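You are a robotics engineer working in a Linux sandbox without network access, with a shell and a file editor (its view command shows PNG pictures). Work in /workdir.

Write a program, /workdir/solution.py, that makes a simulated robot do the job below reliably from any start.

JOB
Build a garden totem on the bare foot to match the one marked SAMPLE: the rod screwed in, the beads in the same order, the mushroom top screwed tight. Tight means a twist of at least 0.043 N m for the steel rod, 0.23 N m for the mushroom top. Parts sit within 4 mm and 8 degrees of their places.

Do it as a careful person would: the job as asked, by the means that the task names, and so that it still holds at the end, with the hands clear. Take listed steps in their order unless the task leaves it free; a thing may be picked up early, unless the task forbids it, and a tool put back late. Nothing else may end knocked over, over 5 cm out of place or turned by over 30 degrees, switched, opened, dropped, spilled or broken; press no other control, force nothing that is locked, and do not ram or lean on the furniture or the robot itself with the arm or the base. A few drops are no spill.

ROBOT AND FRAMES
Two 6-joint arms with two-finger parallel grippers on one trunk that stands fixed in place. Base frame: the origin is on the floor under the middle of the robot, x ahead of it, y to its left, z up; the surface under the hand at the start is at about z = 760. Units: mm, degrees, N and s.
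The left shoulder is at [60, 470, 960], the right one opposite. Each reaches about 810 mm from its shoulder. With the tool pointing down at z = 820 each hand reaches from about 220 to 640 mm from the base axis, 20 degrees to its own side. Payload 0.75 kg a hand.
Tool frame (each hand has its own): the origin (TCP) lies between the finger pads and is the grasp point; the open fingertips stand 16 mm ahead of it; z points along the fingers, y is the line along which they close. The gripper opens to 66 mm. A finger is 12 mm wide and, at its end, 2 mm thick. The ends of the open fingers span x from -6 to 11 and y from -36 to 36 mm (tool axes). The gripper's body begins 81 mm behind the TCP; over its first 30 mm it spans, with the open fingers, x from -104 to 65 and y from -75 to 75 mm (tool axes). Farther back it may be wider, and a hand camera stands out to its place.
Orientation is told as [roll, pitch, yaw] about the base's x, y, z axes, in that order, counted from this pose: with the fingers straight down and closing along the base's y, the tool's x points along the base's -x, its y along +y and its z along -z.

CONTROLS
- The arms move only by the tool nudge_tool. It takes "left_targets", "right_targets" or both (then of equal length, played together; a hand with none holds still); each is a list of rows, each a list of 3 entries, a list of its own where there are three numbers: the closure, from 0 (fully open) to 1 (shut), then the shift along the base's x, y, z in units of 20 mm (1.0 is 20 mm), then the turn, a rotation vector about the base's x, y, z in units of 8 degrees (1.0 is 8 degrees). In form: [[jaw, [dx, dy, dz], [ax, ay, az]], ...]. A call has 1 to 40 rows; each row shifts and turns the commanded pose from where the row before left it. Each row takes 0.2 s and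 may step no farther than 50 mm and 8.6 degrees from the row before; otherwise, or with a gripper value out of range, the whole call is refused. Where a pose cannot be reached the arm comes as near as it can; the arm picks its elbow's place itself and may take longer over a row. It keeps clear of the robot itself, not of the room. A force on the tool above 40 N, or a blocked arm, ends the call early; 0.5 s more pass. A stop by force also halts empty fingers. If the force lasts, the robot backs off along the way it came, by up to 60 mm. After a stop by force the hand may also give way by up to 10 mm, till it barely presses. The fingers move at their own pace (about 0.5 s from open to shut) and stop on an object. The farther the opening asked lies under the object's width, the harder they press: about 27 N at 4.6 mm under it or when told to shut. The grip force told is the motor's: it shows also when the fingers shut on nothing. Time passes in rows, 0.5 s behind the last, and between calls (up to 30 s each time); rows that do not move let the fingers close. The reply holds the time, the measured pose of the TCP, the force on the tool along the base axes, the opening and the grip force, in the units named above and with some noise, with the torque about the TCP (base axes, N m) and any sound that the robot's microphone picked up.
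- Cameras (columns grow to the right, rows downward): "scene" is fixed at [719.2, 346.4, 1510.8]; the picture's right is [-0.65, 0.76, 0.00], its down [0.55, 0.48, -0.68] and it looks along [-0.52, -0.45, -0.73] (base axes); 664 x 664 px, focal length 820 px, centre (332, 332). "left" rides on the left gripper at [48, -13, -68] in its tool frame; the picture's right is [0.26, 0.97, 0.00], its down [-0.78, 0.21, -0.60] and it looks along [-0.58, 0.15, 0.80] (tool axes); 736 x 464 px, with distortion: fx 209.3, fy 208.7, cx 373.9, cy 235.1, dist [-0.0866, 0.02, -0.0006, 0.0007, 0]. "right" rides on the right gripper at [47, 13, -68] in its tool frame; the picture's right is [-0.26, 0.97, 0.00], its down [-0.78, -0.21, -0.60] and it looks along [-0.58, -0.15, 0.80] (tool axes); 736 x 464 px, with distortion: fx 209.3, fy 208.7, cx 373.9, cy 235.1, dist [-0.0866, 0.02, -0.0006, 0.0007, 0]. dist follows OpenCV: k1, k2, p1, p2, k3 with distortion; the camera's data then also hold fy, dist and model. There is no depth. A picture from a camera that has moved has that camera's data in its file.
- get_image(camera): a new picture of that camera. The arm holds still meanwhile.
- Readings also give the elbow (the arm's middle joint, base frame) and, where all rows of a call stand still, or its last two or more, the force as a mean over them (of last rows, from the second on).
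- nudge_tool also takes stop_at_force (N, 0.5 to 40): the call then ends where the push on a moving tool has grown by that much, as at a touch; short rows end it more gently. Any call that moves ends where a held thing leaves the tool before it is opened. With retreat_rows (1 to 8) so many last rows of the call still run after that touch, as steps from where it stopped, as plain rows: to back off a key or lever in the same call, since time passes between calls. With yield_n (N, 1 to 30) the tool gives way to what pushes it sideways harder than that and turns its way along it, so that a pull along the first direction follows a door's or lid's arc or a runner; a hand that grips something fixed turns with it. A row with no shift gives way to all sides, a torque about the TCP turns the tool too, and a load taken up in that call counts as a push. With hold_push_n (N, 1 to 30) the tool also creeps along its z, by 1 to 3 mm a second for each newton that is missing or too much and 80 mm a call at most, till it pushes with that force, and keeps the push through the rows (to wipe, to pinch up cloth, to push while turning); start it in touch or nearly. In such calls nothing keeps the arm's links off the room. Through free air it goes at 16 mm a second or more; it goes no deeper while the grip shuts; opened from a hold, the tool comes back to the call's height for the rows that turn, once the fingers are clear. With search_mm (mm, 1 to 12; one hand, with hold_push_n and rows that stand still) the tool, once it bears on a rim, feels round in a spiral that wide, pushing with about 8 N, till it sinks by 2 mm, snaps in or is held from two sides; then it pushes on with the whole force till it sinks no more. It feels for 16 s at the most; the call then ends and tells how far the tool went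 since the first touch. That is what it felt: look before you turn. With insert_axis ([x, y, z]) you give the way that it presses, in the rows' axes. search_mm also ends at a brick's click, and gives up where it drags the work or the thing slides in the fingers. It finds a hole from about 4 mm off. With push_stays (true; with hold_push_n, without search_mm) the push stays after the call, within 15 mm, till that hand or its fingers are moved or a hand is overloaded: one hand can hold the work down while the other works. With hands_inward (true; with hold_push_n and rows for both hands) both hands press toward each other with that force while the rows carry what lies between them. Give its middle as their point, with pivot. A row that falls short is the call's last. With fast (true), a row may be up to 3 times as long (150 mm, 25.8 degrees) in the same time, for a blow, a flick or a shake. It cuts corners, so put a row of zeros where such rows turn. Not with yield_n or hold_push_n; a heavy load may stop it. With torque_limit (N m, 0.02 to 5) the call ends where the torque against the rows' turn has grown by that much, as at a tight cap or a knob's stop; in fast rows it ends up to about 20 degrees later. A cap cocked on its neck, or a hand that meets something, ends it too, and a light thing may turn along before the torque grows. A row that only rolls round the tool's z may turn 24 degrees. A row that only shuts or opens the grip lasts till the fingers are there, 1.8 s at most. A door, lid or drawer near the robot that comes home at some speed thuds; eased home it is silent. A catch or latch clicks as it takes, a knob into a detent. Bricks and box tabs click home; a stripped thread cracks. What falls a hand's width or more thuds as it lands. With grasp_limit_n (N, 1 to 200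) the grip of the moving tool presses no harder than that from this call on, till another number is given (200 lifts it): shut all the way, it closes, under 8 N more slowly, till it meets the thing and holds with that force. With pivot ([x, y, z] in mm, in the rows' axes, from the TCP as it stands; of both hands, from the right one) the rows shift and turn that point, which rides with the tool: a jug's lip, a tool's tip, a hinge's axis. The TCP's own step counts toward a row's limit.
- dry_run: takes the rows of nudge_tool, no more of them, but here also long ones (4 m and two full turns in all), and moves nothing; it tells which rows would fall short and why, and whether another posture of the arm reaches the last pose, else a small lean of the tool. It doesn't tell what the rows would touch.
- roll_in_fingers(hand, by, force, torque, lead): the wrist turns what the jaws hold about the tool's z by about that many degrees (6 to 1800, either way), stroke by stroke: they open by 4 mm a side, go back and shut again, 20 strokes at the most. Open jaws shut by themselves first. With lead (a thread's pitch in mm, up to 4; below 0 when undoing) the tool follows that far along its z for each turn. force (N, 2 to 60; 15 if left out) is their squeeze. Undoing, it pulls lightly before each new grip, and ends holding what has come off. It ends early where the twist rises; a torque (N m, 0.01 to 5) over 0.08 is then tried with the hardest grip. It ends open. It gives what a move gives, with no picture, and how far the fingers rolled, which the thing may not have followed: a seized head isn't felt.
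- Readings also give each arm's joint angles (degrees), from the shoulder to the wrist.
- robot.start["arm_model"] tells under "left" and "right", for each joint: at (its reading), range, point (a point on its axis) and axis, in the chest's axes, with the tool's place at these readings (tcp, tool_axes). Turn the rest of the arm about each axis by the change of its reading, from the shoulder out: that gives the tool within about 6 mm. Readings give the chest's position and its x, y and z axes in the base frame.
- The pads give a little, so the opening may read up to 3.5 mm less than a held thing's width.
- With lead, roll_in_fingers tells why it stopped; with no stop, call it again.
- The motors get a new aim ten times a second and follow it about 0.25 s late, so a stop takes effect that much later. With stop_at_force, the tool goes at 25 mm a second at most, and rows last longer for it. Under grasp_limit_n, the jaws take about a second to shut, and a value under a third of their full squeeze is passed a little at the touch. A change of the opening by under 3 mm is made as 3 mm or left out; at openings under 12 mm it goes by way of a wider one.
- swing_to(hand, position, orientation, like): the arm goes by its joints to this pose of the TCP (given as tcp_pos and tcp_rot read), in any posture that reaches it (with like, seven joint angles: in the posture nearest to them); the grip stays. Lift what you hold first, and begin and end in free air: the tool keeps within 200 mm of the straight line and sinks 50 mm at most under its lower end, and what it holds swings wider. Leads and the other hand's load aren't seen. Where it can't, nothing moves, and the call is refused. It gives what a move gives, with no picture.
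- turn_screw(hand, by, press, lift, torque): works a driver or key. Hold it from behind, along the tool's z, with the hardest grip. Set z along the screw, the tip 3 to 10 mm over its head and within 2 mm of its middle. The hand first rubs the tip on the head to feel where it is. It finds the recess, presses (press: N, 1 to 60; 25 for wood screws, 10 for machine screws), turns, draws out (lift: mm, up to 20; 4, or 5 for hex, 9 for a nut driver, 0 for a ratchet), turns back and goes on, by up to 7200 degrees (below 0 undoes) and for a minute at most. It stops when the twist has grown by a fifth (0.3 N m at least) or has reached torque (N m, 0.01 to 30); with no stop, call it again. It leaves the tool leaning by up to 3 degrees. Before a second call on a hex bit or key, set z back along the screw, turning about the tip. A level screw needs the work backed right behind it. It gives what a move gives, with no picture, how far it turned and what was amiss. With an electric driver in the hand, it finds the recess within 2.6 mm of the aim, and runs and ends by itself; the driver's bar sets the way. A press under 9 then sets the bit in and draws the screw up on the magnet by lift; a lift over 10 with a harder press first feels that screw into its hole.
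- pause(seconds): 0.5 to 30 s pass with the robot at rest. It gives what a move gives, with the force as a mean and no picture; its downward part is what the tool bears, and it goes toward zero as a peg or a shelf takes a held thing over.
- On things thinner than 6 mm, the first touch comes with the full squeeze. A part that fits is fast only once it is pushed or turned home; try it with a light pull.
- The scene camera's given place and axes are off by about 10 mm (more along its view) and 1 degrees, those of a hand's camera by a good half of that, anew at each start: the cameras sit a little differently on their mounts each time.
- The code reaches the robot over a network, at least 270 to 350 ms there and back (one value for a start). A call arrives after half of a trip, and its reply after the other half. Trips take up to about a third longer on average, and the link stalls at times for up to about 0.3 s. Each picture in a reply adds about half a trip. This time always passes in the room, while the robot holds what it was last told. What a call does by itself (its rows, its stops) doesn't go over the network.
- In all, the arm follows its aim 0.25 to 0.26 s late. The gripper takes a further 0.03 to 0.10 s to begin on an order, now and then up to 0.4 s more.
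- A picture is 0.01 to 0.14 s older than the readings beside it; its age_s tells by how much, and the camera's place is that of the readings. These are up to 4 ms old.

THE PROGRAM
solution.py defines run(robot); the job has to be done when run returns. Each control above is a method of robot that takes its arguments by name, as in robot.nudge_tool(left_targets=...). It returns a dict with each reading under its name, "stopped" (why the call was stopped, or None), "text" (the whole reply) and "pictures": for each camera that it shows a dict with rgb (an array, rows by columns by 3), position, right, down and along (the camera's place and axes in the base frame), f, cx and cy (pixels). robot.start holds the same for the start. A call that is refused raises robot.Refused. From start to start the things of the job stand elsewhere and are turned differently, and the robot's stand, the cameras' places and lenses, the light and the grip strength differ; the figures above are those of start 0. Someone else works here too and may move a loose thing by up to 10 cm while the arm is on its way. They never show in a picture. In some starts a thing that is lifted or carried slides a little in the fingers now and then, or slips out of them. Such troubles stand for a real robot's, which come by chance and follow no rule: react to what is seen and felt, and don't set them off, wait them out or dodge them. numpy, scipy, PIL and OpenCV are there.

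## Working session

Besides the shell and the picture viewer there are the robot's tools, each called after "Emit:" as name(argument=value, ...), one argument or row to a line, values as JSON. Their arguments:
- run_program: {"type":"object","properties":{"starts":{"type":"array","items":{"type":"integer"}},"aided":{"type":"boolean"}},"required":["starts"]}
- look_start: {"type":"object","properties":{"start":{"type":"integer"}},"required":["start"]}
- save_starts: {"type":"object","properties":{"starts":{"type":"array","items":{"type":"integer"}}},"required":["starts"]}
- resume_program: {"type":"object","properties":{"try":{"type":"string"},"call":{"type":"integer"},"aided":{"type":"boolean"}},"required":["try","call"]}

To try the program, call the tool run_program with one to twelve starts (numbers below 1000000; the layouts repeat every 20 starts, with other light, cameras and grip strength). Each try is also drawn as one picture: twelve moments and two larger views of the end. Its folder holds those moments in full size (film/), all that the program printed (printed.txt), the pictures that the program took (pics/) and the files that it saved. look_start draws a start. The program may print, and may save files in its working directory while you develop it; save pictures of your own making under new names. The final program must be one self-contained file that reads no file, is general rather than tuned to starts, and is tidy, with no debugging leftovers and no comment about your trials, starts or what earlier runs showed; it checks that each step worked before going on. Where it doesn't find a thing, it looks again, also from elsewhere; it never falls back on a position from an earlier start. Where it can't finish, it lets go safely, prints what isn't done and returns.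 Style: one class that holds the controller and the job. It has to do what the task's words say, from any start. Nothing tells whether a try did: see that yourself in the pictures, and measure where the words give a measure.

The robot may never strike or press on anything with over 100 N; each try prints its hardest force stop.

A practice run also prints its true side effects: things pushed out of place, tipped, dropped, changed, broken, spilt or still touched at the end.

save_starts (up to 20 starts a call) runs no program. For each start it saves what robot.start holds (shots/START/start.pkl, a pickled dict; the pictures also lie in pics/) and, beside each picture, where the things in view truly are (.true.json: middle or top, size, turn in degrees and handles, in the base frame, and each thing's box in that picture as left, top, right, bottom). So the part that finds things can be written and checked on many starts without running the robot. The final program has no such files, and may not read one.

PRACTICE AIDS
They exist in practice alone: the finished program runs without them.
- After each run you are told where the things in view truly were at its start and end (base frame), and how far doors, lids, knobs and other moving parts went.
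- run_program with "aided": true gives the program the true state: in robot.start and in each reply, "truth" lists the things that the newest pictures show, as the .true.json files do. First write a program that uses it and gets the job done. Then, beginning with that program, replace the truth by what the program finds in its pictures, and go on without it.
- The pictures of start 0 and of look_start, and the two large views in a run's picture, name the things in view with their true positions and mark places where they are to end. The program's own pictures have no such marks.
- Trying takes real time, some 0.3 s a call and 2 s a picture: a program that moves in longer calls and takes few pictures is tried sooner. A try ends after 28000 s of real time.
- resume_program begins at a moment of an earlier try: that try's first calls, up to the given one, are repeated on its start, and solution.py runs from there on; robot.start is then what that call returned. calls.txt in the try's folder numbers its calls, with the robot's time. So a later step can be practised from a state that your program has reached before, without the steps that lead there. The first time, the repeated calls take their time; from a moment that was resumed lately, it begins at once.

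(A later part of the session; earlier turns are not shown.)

View /workdir/pics/a.png

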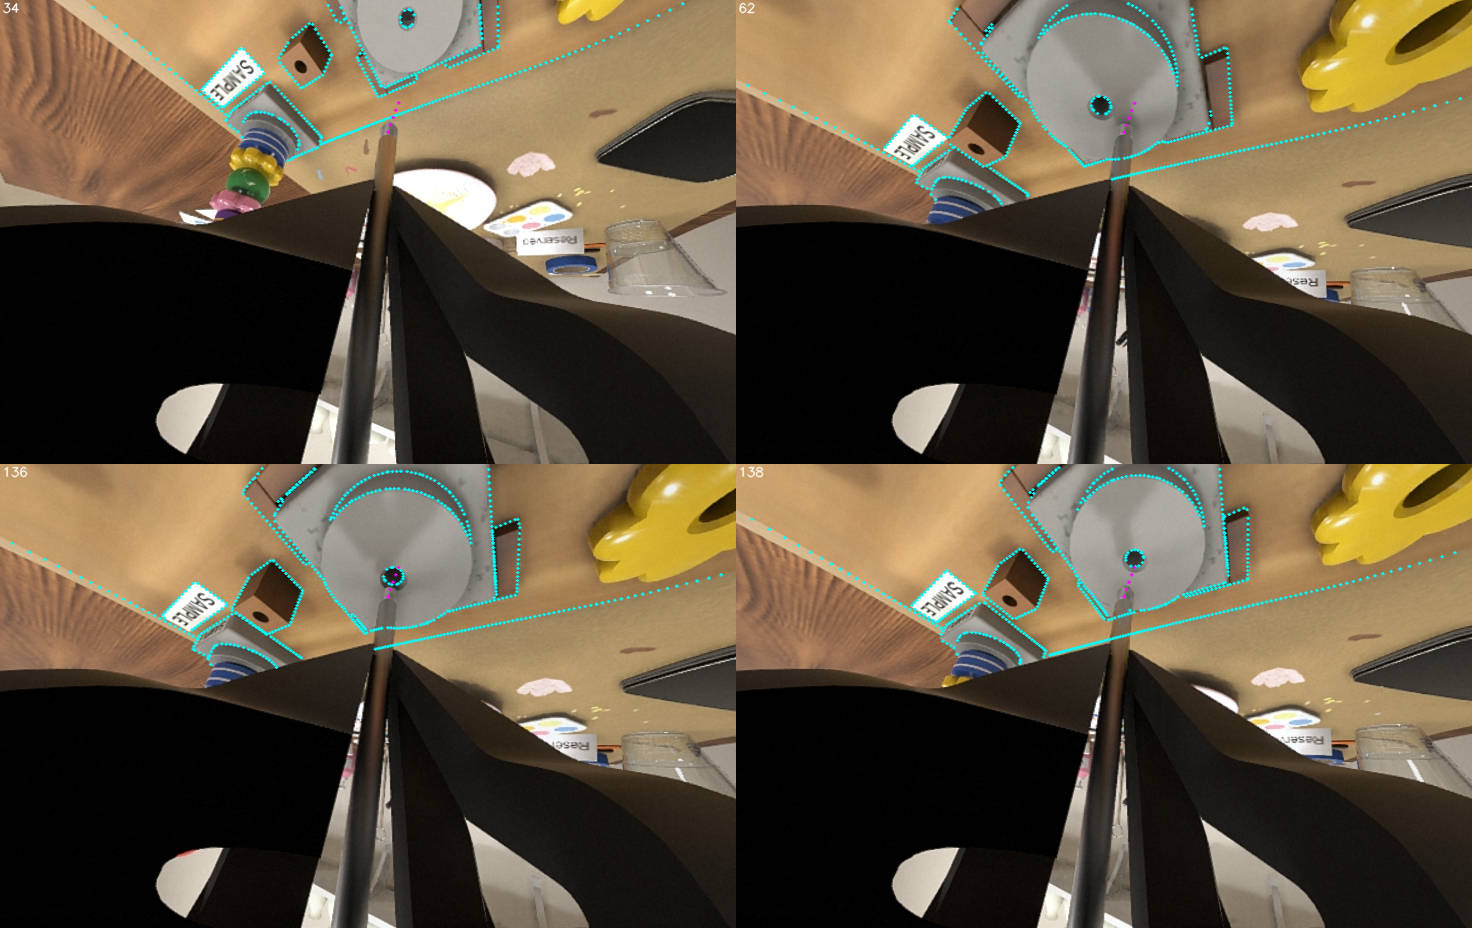

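View /workdir/pics/b.png

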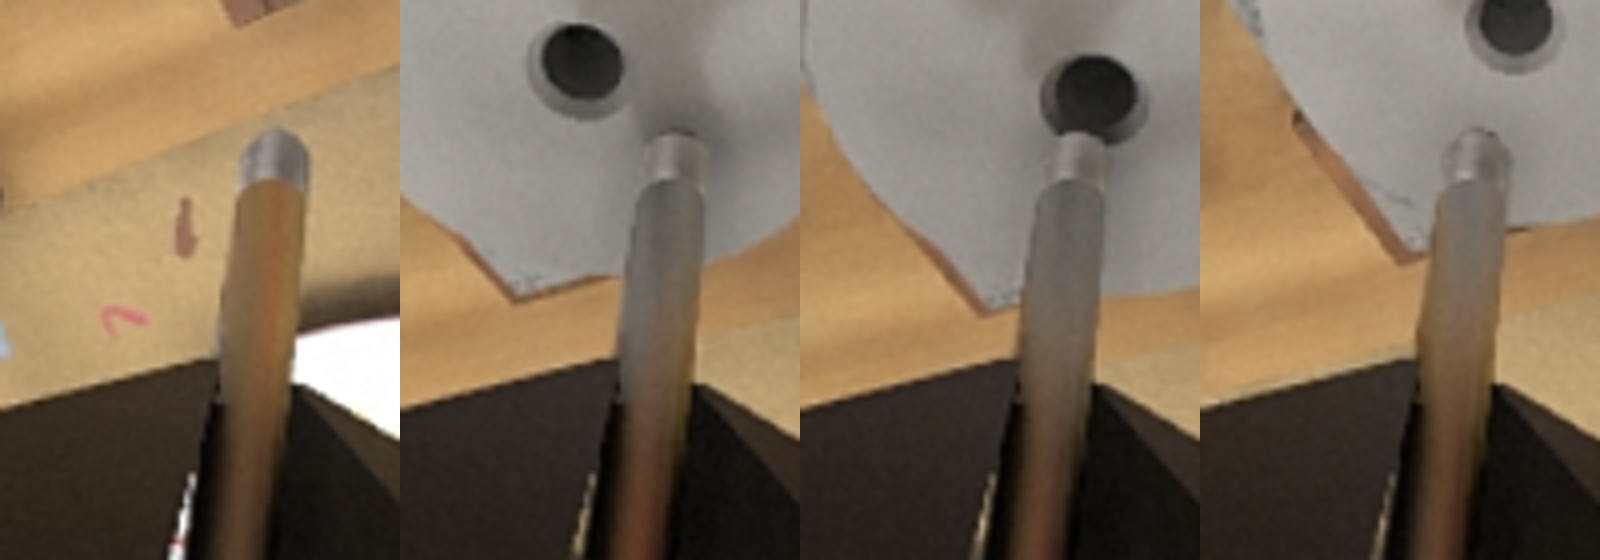

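```bash
cd /workdir/src; ls; wc -l a_head.py b_cam.py c_parts.py d_room.py e_job.py; cat mk.py; cat c_parts.py
```

```text
a_head.py
b_cam.py
body.pkl
c_parts.py
carveV.pkl
d_room.py
dev.py
e10.py
e11.py
e12.py
e13.py
e14.py
e15.py
e16.py
e17.py
e18.py
e19.py
e20.py
e9.py
e_job.py
ed.py
keep
mk.py
o1.txt
o2.txt
p1.py
p10.py
p11.py
p12.py
p2.py
p3.py
p4.py
p5.py
p6.py
p7.py
p8.py
p9.py
sol.py
st.py
state.py
stats.py
sumup.sh
sviews.pkl
t0.py
t1.py
t10.py
t11.py
t12.py
t13.py
t14.py
t15.py
t16.py
t17.py
t18.py
t19.py
t2.py
t20.py
t21.py
t22.py
t23.py
t24.py
t25.py
t26.py
t27.py
t28.py
t29.py
t3.py
t30.py
t31.py
t32.py
t33.py
t34.py
t35.py
t4.py
t40.py
t41.py
t42.py
t43.py
t44.py
t45.py
t46.py
t47.py
t48.py
t5.py
t50.pkl
t50.py
t51.py
t52.py
t53.py
t54.py
t55.py
t56.py
t57.py
t58.py
t59.py
t6.py
t60.py
t61.py
t62.py
t63.py
t64.py
t65.py
t66.py
t7.py
t70.py
t71.py
t72.py
t8.py
t9.py
u.py
views.pkl
x1.py
  213 a_head.py
  349 b_cam.py
  336 c_parts.py
  175 d_room.py
  710 e_job.py
 1783 total
import sys, glob
src=''.join(open(f).read() for f in sorted(glob.glob('/workdir/src/[a-z]_*.py')))
open('/workdir/src/sol.py','w').write(src)
if len(sys.argv)>1:
    extra=''.join(open('/workdir/src/'+f).read() for f in sys.argv[1:] if f!='final')
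    open('/workdir/solution.py','w').write(src+extra)
# The loose parts

def describe_part(name, colour, bodies, petals=0):
    """A part about its middle, z along its hole."""
    corners = np.concatenate(bodies)
    corners = corners[ConvexHull(corners).vertices]
    radius, _, half = corners.max(0)
    return Record(name=name, colour=colour, petals=petals, painted=corners, corners=corners,
                  radius=radius, height=2 * half, solids=[solid(body) for body in bodies],
                  bulk=lathe([(radius, -half), (radius, half)], 12), grip_level=0.0, turning_level=0.0,
                  least_lean=-np.pi, most_lean=48 * DEG, entry=ROD_TIP, hover=20.0, thread=0.0, steadiness=10.0)


def describe_bead(colour, profile, petals=0, petal_offset=0.0):
    """`profile` gives the upper half of the turned shape, or of each petal."""
    half = profile[-1][1]
    profile = profile + [(r, -z) for r, z in profile]
    bodies = [lathe(profile)]
    if petals:
        bodies = [lathe(profile, 16) + spot * petal_offset for spot in circle(petals)]
        bodies.append(lathe([(petal_offset, -half), (petal_offset, half)], 16))
    bead = describe_part(colour + " bead", colour, bodies, petals)
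    bead.solids += [solid(lathe([(BORE, z), (BORE, z * 1.001)], 24), "hole", 3 * COUNTERSINK)
                    for z in (half - COUNTERSINK, COUNTERSINK - half)]
    return bead


def describe_top(dome):
    top = describe_part("mushroom top", "red", [lathe(dome)])
    stem = lathe([(STEM, -dome[-1][1]), (STEM, dome[0][1])])
    top.corners = np.r_[top.corners, stem]
    top.solids.append(solid(stem, "label"))
    top.grip_level = top.turning_level = dome[1][1] - 1
    top.thread, top.steadiness = TOP_THREAD, 30.0
    return top


def describe_rod():
    end = ROD_LENGTH / 2
    rod = describe_part("steel rod", None, [lathe([(3.3, -end), (4, 0.7 - end), (4, end - 0.7), (3.3, end)], 16)])
    rod.grip_level, rod.turning_level, rod.least_lean, rod.most_lean = 48 - end, end - 22, 29 * DEG, 70 * DEG
    rod.entry, rod.hover, rod.thread = FOOT_HEIGHT, 90.0, ROD_THREAD
    return rod


def arc(width, height, level=0.0, steps=6):
    """A quarter of an ellipse, as a profile."""
    return [(width * np.cos(a), level + height * np.sin(a)) for a in np.linspace(0, np.pi / 2, steps + 1)]


SEEN, CLEARLY_SEEN = 0.2, 0.42  # shares of a part's outline
BORE, COUNTERSINK, STEM = 4.65, 1.3, 12.0
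BEADS = [describe_bead("blue", [(24.8, 11), (21, 15)]),
         describe_bead("yellow", [(8.1, 5), (6.5, 6.8), (2.6, 7.5)], 8, 19.3),
         describe_bead("green", [(r, min(z, 18)) for r, z in arc(20.6, 20.8, steps=10)[:9]]),
         describe_bead("pink", [(10.2, 5.6), (9, 7), (6, 7.5)], 6, 15.2),
         describe_bead("purple", [(17, 9), (12.6, 13)])]
TOP, ROD = describe_top([(24.9, -5.2)] + arc(24.9, 20.3, -0.8, 10)), describe_rod()
PARTS = {part.name: part for part in BEADS + [TOP, ROD]}
IN_HOLDER = upright_at(HOLDER + Z * ROD_LENGTH / 2)

# For each colour: its range of hues, the least chroma and brightness, and a looser test that holds in shade too.
COLOURS = {"blue": ((160, 220), 0.15, -1.5, (-4.5, -10, 0)), "yellow": ((17, 42), 0.35, -1.5, (0, 0, 7)),
           "green": ((55, 130), 0.2, -1.5, (0, 0, 8)), "pink": ((-82, -39), 0.12, -0.4, (0, 0, -12)),
           "purple": ((-138, -85), 0.17, -1.5, (0, 0, -13)), "red": ((-37, -17), 0.45, -1.5, (0, 0, -9))}


def sort_colours(view):
    """Adds to the view, for each colour, where it surely shows and where it may."""
    tones = tone(cv2.GaussianBlur(view.rgb, (0, 0), 0.8) / view.white)
    flat = tones[..., 1:] * [0.5 ** 0.5, (2 / 3) ** 0.5]
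    hue, chroma = heading(flat) / DEG, np.linalg.norm(flat, axis=-1)
    view.light = np.exp(tones[..., 0]).astype(np.float32)
    view.surely = {name: ((hue - low) % 360 < high - low) & (chroma > least) & (tones[..., 0] > darkest)
                   for name, ((low, high), least, darkest, _) in COLOURS.items()}
    free = ~np.any(list(view.surely.values()), 0)
    view.maybe = {name: view.surely[name] | (free & (tones @ tests[3] > 1)) for name, tests in COLOURS.items()}


def grown(mask, pixels):
    return cv2.distanceTransform((~mask).astype(np.uint8), cv2.DIST_L2, 3) <= pixels


def blobs_of(view, colour, allowed, count=8):
    """For the largest patches of a colour, the rays round what surely and what maybe belongs to them."""
    def tidy(mask):
        return cv2.morphologyEx((mask & allowed).astype(np.uint8), cv2.MORPH_OPEN, np.ones((3, 3))) > 0

    def rays_round(mask):
        return rays(view, cv2.convexHull(cv2.findNonZero(mask.astype(np.uint8)))[:, 0].astype(float))

    surely, maybe = tidy(view.surely[colour]), tidy(view.maybe[colour])
    labels = cv2.connectedComponents(grown(surely, 3).astype(np.uint8))[1] * surely
    areas = np.bincount(labels[surely], minlength=1)
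    return [(rays_round(labels == k), rays_round(maybe & grown(labels == k, 0.6 * areas[k] ** 0.5)))
            for k in np.argsort(-areas)[:count] if areas[k] > 50]


def middle_ray(ways):
    frame = tilt_to(unit(ways.mean(0)))
    return unit(frame @ ((ways @ frame).min(0) + (ways @ frame).max(0)))


def spread_of_axes(part, tilts):
    """Axes for a part tilted by each of these angles every way, and turned two ways if it has petals."""
    spins = (0, np.pi / part.petals) if part.petals else (0,)
    return np.array([tilt_to(np.sin(tilt) * way + np.cos(tilt) * Z) @ about_z(spin) for tilt in tilts
                     for way in circle(1 + int(np.sin(tilt) * (11 if part.petals else 20))) for spin in spins])


def match_blob(view, part, blob, guesses):
    """Moves each guessed pose till the part's outline spans the blob, sharpens the best few and picks one."""
    frame, sides = tilt_to(middle_ray(blob[0])), circle(24)
    extents = np.stack([(ways @ frame / (ways @ frame[:, 2:]) @ sides.T).max(0) for ways in blob])
    normals = (sides - extents[0][:, None] * Z) @ frame.T
    pixel = np.linalg.norm(guesses.place - view.eye, axis=1)[:, None, None] / view.focal[0]
    state, firmness = np.zeros_like(guesses.spread), guesses.spread ** -2
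    for blur in (8, 4, 2, 1.5, 1, 1):
        places, axes = guesses.place + state[:, :3], turn(state[:, 3:]) @ guesses.axes
        levers = part.painted @ axes.transpose(0, 2, 1)
        points = (levers + places[:, None] - view.eye) @ frame
        spans = sides @ (points / points[..., 2:]).transpose(0, 2, 1)
        levers = np.take_along_axis(levers, spans.argmax(2)[..., None], 1)
        misses = (extents - spans.max(2)[:, None]) * view.focal[0]
        weights = 1 / (blur ** 2 + misses ** 2)
        jacobian = np.concatenate([np.broadcast_to(normals, levers.shape), np.cross(levers, normals)], -1) / pixel
        across = jacobian.transpose(0, 2, 1)
        pull = across @ (weights * misses).sum(1)[..., None] - (firmness * state)[..., None]
        stiffness = across * weights.sum(1)[:, None] @ jacobian + firmness[:, None] * np.eye(6)
        state += np.linalg.solve(stiffness, pull)[..., 0]
    costs = (guesses.rarity + np.log1p(misses ** 2).sum((1, 2)) / 2 + 2 * np.log1p(firmness * state ** 2 / 2).sum(1)
             - (stem_merit(view, blob[0], places, axes) if part is TOP else hole_merit(view, part, places, axes)))
    guesses.state, fits = state, []
    while len(fits) < 5 and costs.min() < np.inf:
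        k = costs.argmin()
        fits.append((fit_part(view, part, subset(guesses, k)), costs[k]))
        costs[(axes[..., 2] @ axes[k, :, 2] > np.cos(15 * DEG)) & (np.linalg.norm(places - places[k], axis=1) < 5)
              & (guesses.rarity >= guesses.rarity[k])] = np.inf
    return max(fits, key=lambda fit: fit[0].quality - 0.006 * fit[1])[0]


def hole_merit(view, bead, places, axes):
    """For each pose of a bead, how clearly its hole shows where it should."""
    merit = np.zeros(len(places))
    for z in (COUNTERSINK - bead.height / 2, bead.height / 2 - COUNTERSINK):
        hole, ring = (pick_up_colours(view.light, project(view, places[:, None] + points @ axes.transpose(0, 2, 1)))
                      for points in (circle(8) * BORE * 0.5 + Z * z, circle(12) * BORE * 1.7 + Z * z))
        facing = np.sign(z) * (unit(view.eye - places - axes[..., 2] * z) * axes[..., 2]).sum(1)
        clarity = 1 - (hole.mean(1) + 0.1) / (np.median(ring, 1) + 0.1)
        merit += np.clip(facing * 4 - 0.6, 0, 1) * (np.clip(clarity * 2.5, 0, 1) - 0.3)
    return 15 * merit


def stem_merit(view, rim, places, axes):
    """For each pose of the top, how much of its stem covers what is pale, less what is red, within these rays."""
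    pixels = np.argwhere(covered_by(view, view.eye + 100 * rim))[:, ::-1]
    pixels = pixels[np.linspace(0, len(pixels) - 1, 150).astype(int)]
    light, red = (image[pixels[:, 1], pixels[:, 0]] for image in (view.light, view.surely[TOP.colour]))
    pale, ways = np.where(red, -1, light > 0.3), rays(view, pixels)
    return np.array([2 * pale[cast(TOP.solids, (view.eye - place) @ frame, ways @ frame)[0] == 1].sum()
                     for place, frame in zip(places, axes)])


def fit_part(view, part, guess):
    """Sharpens a matched pose by the part's edges; its quality is the share of them that shows."""
    def pose_for(x):
        return guess.place + x[:3], turn(x[3:]) @ guess.axes

    def pixels_for(x):
        return project(relative(view, *pose_for(x)), edges.points)

    paint = cv2.GaussianBlur(view.maybe[part.colour].astype(np.float32), (0, 0), 1.0)
    kinds = np.array([body.paint or "" for body in part.solids])
    state, gap = guess.state, np.clip(250 / np.linalg.norm(guess.place - view.eye), 1.5, 3)
    for reach, blurs in ((5, (2.5, 1.5, 1)), (3, (1, 0.7, 0.7))):
        edges = outline(part.solids, relative(view, *pose_for(state)), gap)
        edges = subset(edges, (edges.behind < 0) | (kinds[edges.owner] != ""))
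        if len(edges.points) < 10:
            return Record(place=guess.place, axes=guess.axes, quality=0.0)
        kind = kinds[edges.owner][:, None]
        sections, painted = cross_sections(view.rgb, edges, reach) / view.white, cross_sections(paint, edges, reach)
        darker = np.clip(slopes(sections.max(-1)) * 20, 0, 1)[:, 2:-2]
        trust = np.select([kind == "", kind == "hole"], [painted[:, :-8] * (1 - painted[:, 8:]), darker],
                          1 - painted[:, :-8])
        steps = best_steps(np.linalg.norm(slopes(sections), axis=-1), 0.08, trust)
        state, _, weights = fit_edges(edges, steps, pixels_for, state, np.diag(guess.spread ** 2), blurs)
    place, axes = pose_for(state)
    return Record(place=place, axes=axes, quality=weights.mean())


def resting_guesses(view, part, way, known):
    """Ways in which the part may lie on the board or the table, with its middle on this ray."""
    axes = spread_of_axes(part, np.arange(0, 181 if part is TOP else 91, 18) * DEG)
    heights = -(part.corners @ axes[:, 2].T).min(0)
    axes, levels = np.r_[axes, axes], np.repeat([0, -BOARD_THICKNESS], len(axes))
    places = view.eye + way * ((levels + np.tile(heights, 2) - view.eye[2]) / way[2])[:, None]
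    upright, at_edge = axes[:, 2, 2] > 0.999, over_board(places, part.radius) & ~over_board(places, -5)
    spread = np.where(upright[:, None], [30, 30, 0.7, 0.01, 0.01, 0.5], [30, 30, 3, 0.15, 0.15, 0.5])
    rarity = ~upright * (part.steadiness - 5 * at_edge + 30 * (part is TOP) * (axes[:, 2, 2] > 0.7))
    if known and part is TOP:
        rarity -= 15 * (axes[..., 2] @ known.axes[:, 2] > 0.97) * (np.linalg.norm(places - known.place, axis=1) < 12)
    guesses = Record(place=places, axes=axes, spread=spread, rarity=rarity)
    return subset(guesses, np.where(levels == 0, over_board(places, 10), ~over_board(places, -10)))


def find_resting(view, part, known):
    """The best fitting pose of a part that lies loose in view, or None."""
    found = []
    for blob in blobs_of(view, part.colour, ~covered_by(view, BOARD[SAMPLE_STACK].corners)):
        way = middle_ray(blob[0])
        distance = (10 - view.eye[2]) / min(way[2], -0.05)
        size = np.linalg.norm(blob[0] - way, axis=1).max() * distance / part.radius
        whole = in_picture(view, project(view, view.eye + 100 * blob[0])).all()
        if whole and 0.6 < size < 1.7 and over_board(view.eye + way * distance, 220):
            found.append(match_blob(view, part, blob, resting_guesses(view, part, way, known)))
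    return max(found, key=lambda fit: fit.quality, default=None)


def find_near(view, part, expected, play):
    """The pose of a part that should be about where it is expected, give or take its play."""
    axes = spread_of_axes(part, np.arange(0, 55, 18) * DEG)
    kept = axes[:, 2, 2] > 0.999
    guesses = Record(place=np.tile(expected.place, (len(axes), 1)), axes=expected.axes @ axes,
                     spread=np.where(kept[:, None], np.r_[play, 0.04, 0.04, 0.3], np.r_[2.5 * play, 0.15, 0.15, 0.3]),
                     rarity=~kept * 1.5 * part.steadiness, state=np.zeros((len(axes), 6)))
    best = fit_part(view, part, subset(guesses, 0))
    for blob in blobs_of(view, part.colour, grown(covered_by(view, posed(part.bulk, expected)), 25), 1):
        other = match_blob(view, part, blob, guesses)
        best = other if other.quality > best.quality + 0.05 else best
    return best


def colour_share(view, part, pose, scenery):
    """How much of what should show of a part, were it in this pose, has its colour."""
    corners = posed(part.painted, pose)
    unpainted = [solid(posed(body.corners, pose)) for body in part.solids if body.paint]
    pixels = np.argwhere(covered_by(view, corners))[::7, ::-1]
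    columns, rows = pixels[cast([solid(corners)] + unpainted + scenery, view.eye, rays(view, pixels))[0] == 0].T
    return view.maybe[part.colour][rows, columns].sum() / max(len(rows), 100)


def read_order(view, foot):
    """The beads on the foot at this place, from the bottom up; None if the view doesn't show them all."""
    front = (circle(48)[np.arange(-4, 5)] * 0.9 + np.linspace(-0.3, 0.4, 8)[:, None, None] * Z).reshape(-1, 3)
    front = front @ about_z(-heading(view.eye - foot))
    paints = {colour: mask.astype(np.float32) for colour, mask in view.surely.items()}

    def shares(order):
        tops = FOOT_HEIGHT + np.cumsum([bead.height for bead in order])
        bands = [foot + Z * (top - bead.height / 2) + front * (FLAT * bead.radius + Z * bead.height)
                 for bead, top in zip(order, tops)]
        return [pick_up_colours(paints[bead.colour], project(view, band)).mean() for bead, band in zip(order, bands)]

    order = max(itertools.permutations(BEADS), key=lambda order: sum(shares(order)))
    return list(order) if min(shares(order)) > 0.4 else None


def fit_rod(view, expected, play):
    """Fits the shiny rod by its edges; it may have shifted by its play and may lean a little."""
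    def pose_for(x):
        turned = turn(x[..., 3:])
        return expected.place * FLAT + x[..., :3] + turned @ (expected.place * Z), turned @ expected.axes

    def edges_for(x):
        place, axes = pose_for(x)
        hiding = [solid((corners - place) @ axes, edged=False) for corners in view.carried + ROD_SOCKETS]
        return outline(ROD.solids + hiding, relative(view, place, axes), 2.0)

    spread = np.r_[play, 0.02, 0.02, 0.001]
    edges, chance = edges_for(np.zeros(6)), np.random.default_rng(0)
    unseen = Record(place=expected.place, axes=expected.axes, quality=0.0)
    if len(edges.points) < 20:
        return unseen
    soft = cv2.GaussianBlur(view.rgb, (0, 0), 1.0) / view.white.astype(np.float32)
    weights = np.where(np.abs(edges.points[:, 2]) > ROD_LENGTH / 2 - 1, 2.0, 1.0)
    draws = chance.normal(size=(600, 6)) * spread
    for _ in range(5):
        places, axes = pose_for(draws)
        pixels = project(view, places[:, None] + edges.points @ axes.transpose(0, 2, 1))
        inner, outer = (pick_up_colours(soft, pixels + step * edges.normals) for step in (-1.5, 1.5))
        merit = (np.clip(np.linalg.norm(outer - inner, axis=-1) / 0.2, 0, 1) @ weights / weights.sum()
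                 - 0.005 * ((draws / spread) ** 2).sum(1))
        best = draws[np.argsort(-merit)[:20]]
        draws = np.r_[best, best[chance.integers(0, 10, 300)] + chance.normal(size=(300, 6)) * best.std(0) / 2]
    state, edges = best[0], edges_for(best[0])
    if len(edges.points) < 20:
        return unseen
    steps = best_steps(np.linalg.norm(slopes(cross_sections(view.rgb, edges, 3) / view.white), axis=-1), 0.12, 1)
    state, _, weights = fit_edges(edges, steps, lambda x: project(relative(view, *pose_for(x)), edges.points),
                                  state, np.diag(spread ** 2), (1, 0.7, 0.7))
    place, axes = pose_for(state)
    return Record(place=place, axes=axes, quality=weights.sum() / (len(weights) + 10))


def find_standing(view, part, expected, play):
    """The pose of a part that stands about where it is expected, or None."""
    pose = fit_rod(view, expected, play) if part is ROD else find_near(view, part, expected, play)
    return pose if pose.quality > (CLEARLY_SEEN if part is ROD else SEEN) else None


def find_loose(view, part, known):
    """The pose of a part that isn't on the totem yet, or None; less has to show where it is known to be."""
    if part is ROD:
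        return find_standing(view, ROD, IN_HOLDER, np.full(3, 0.5)) and IN_HOLDER
    pose = find_resting(view, part, known)
    shift = np.linalg.norm(pose.place - known.place) if pose and known else np.inf
    return pose if pose and pose.quality > CLEARLY_SEEN - np.interp(shift, (3, 9), (0.1, 0)) else None


def swung(held, shift):
    """The rod's hold, turned between the pads so that its lower end moves this far."""
    swing = about_y(shift / np.linalg.norm(lower_end(ROD, held) - GRIP_POINT))
    return Record(place=GRIP_POINT + swing @ (held.place - GRIP_POINT), axes=swing @ held.axes)


def thread_merit(view, held):
    """How clearly the held rod's threaded end shows in its place: it has stripes of light, the shaft has none."""
    axis, end = axis_near(ROD, held, BACKWARD), lower_end(ROD, held)
    across = unit(np.cross(axis, view.eye - end))
    front = 3.6 * circle(48)[np.arange(-6, 7)] @ [np.cross(across, axis), across, axis]
    light = pick_up_colours(view.light, project(view, end + front + np.arange(2.75, 15)[:, None, None] * axis))
    thread, shaft = np.split(np.diff(np.log(light)), [8])
    return np.abs(thread.mean(0)).mean() - thread.std(0).mean() / 2 - np.abs(shaft).mean()


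def find_held(view, part, held):
    """How a part sits in the fingers, for a view in the tool's frame; `held` unless it clearly sits otherwise."""
    if part is ROD:
        merit, shift = max((thread_merit(view, swung(held, shift)), shift) for shift in np.arange(-24, 24.1, 0.5))
        return swung(held, shift) if merit > 0.02 and abs(shift) > 2 else held
    seen = find_near(view, part, held, np.array([2, 1, 2.0]))
    shift = np.linalg.norm(lower_end(part, seen) - lower_end(part, held))
    tilt = tilt_between(axis_near(part, seen, held.axes[:, 2]), held.axes[:, 2])
    return seen if seen.quality > SEEN and (tilt > 6 * DEG or shift > 2.5) else held
```

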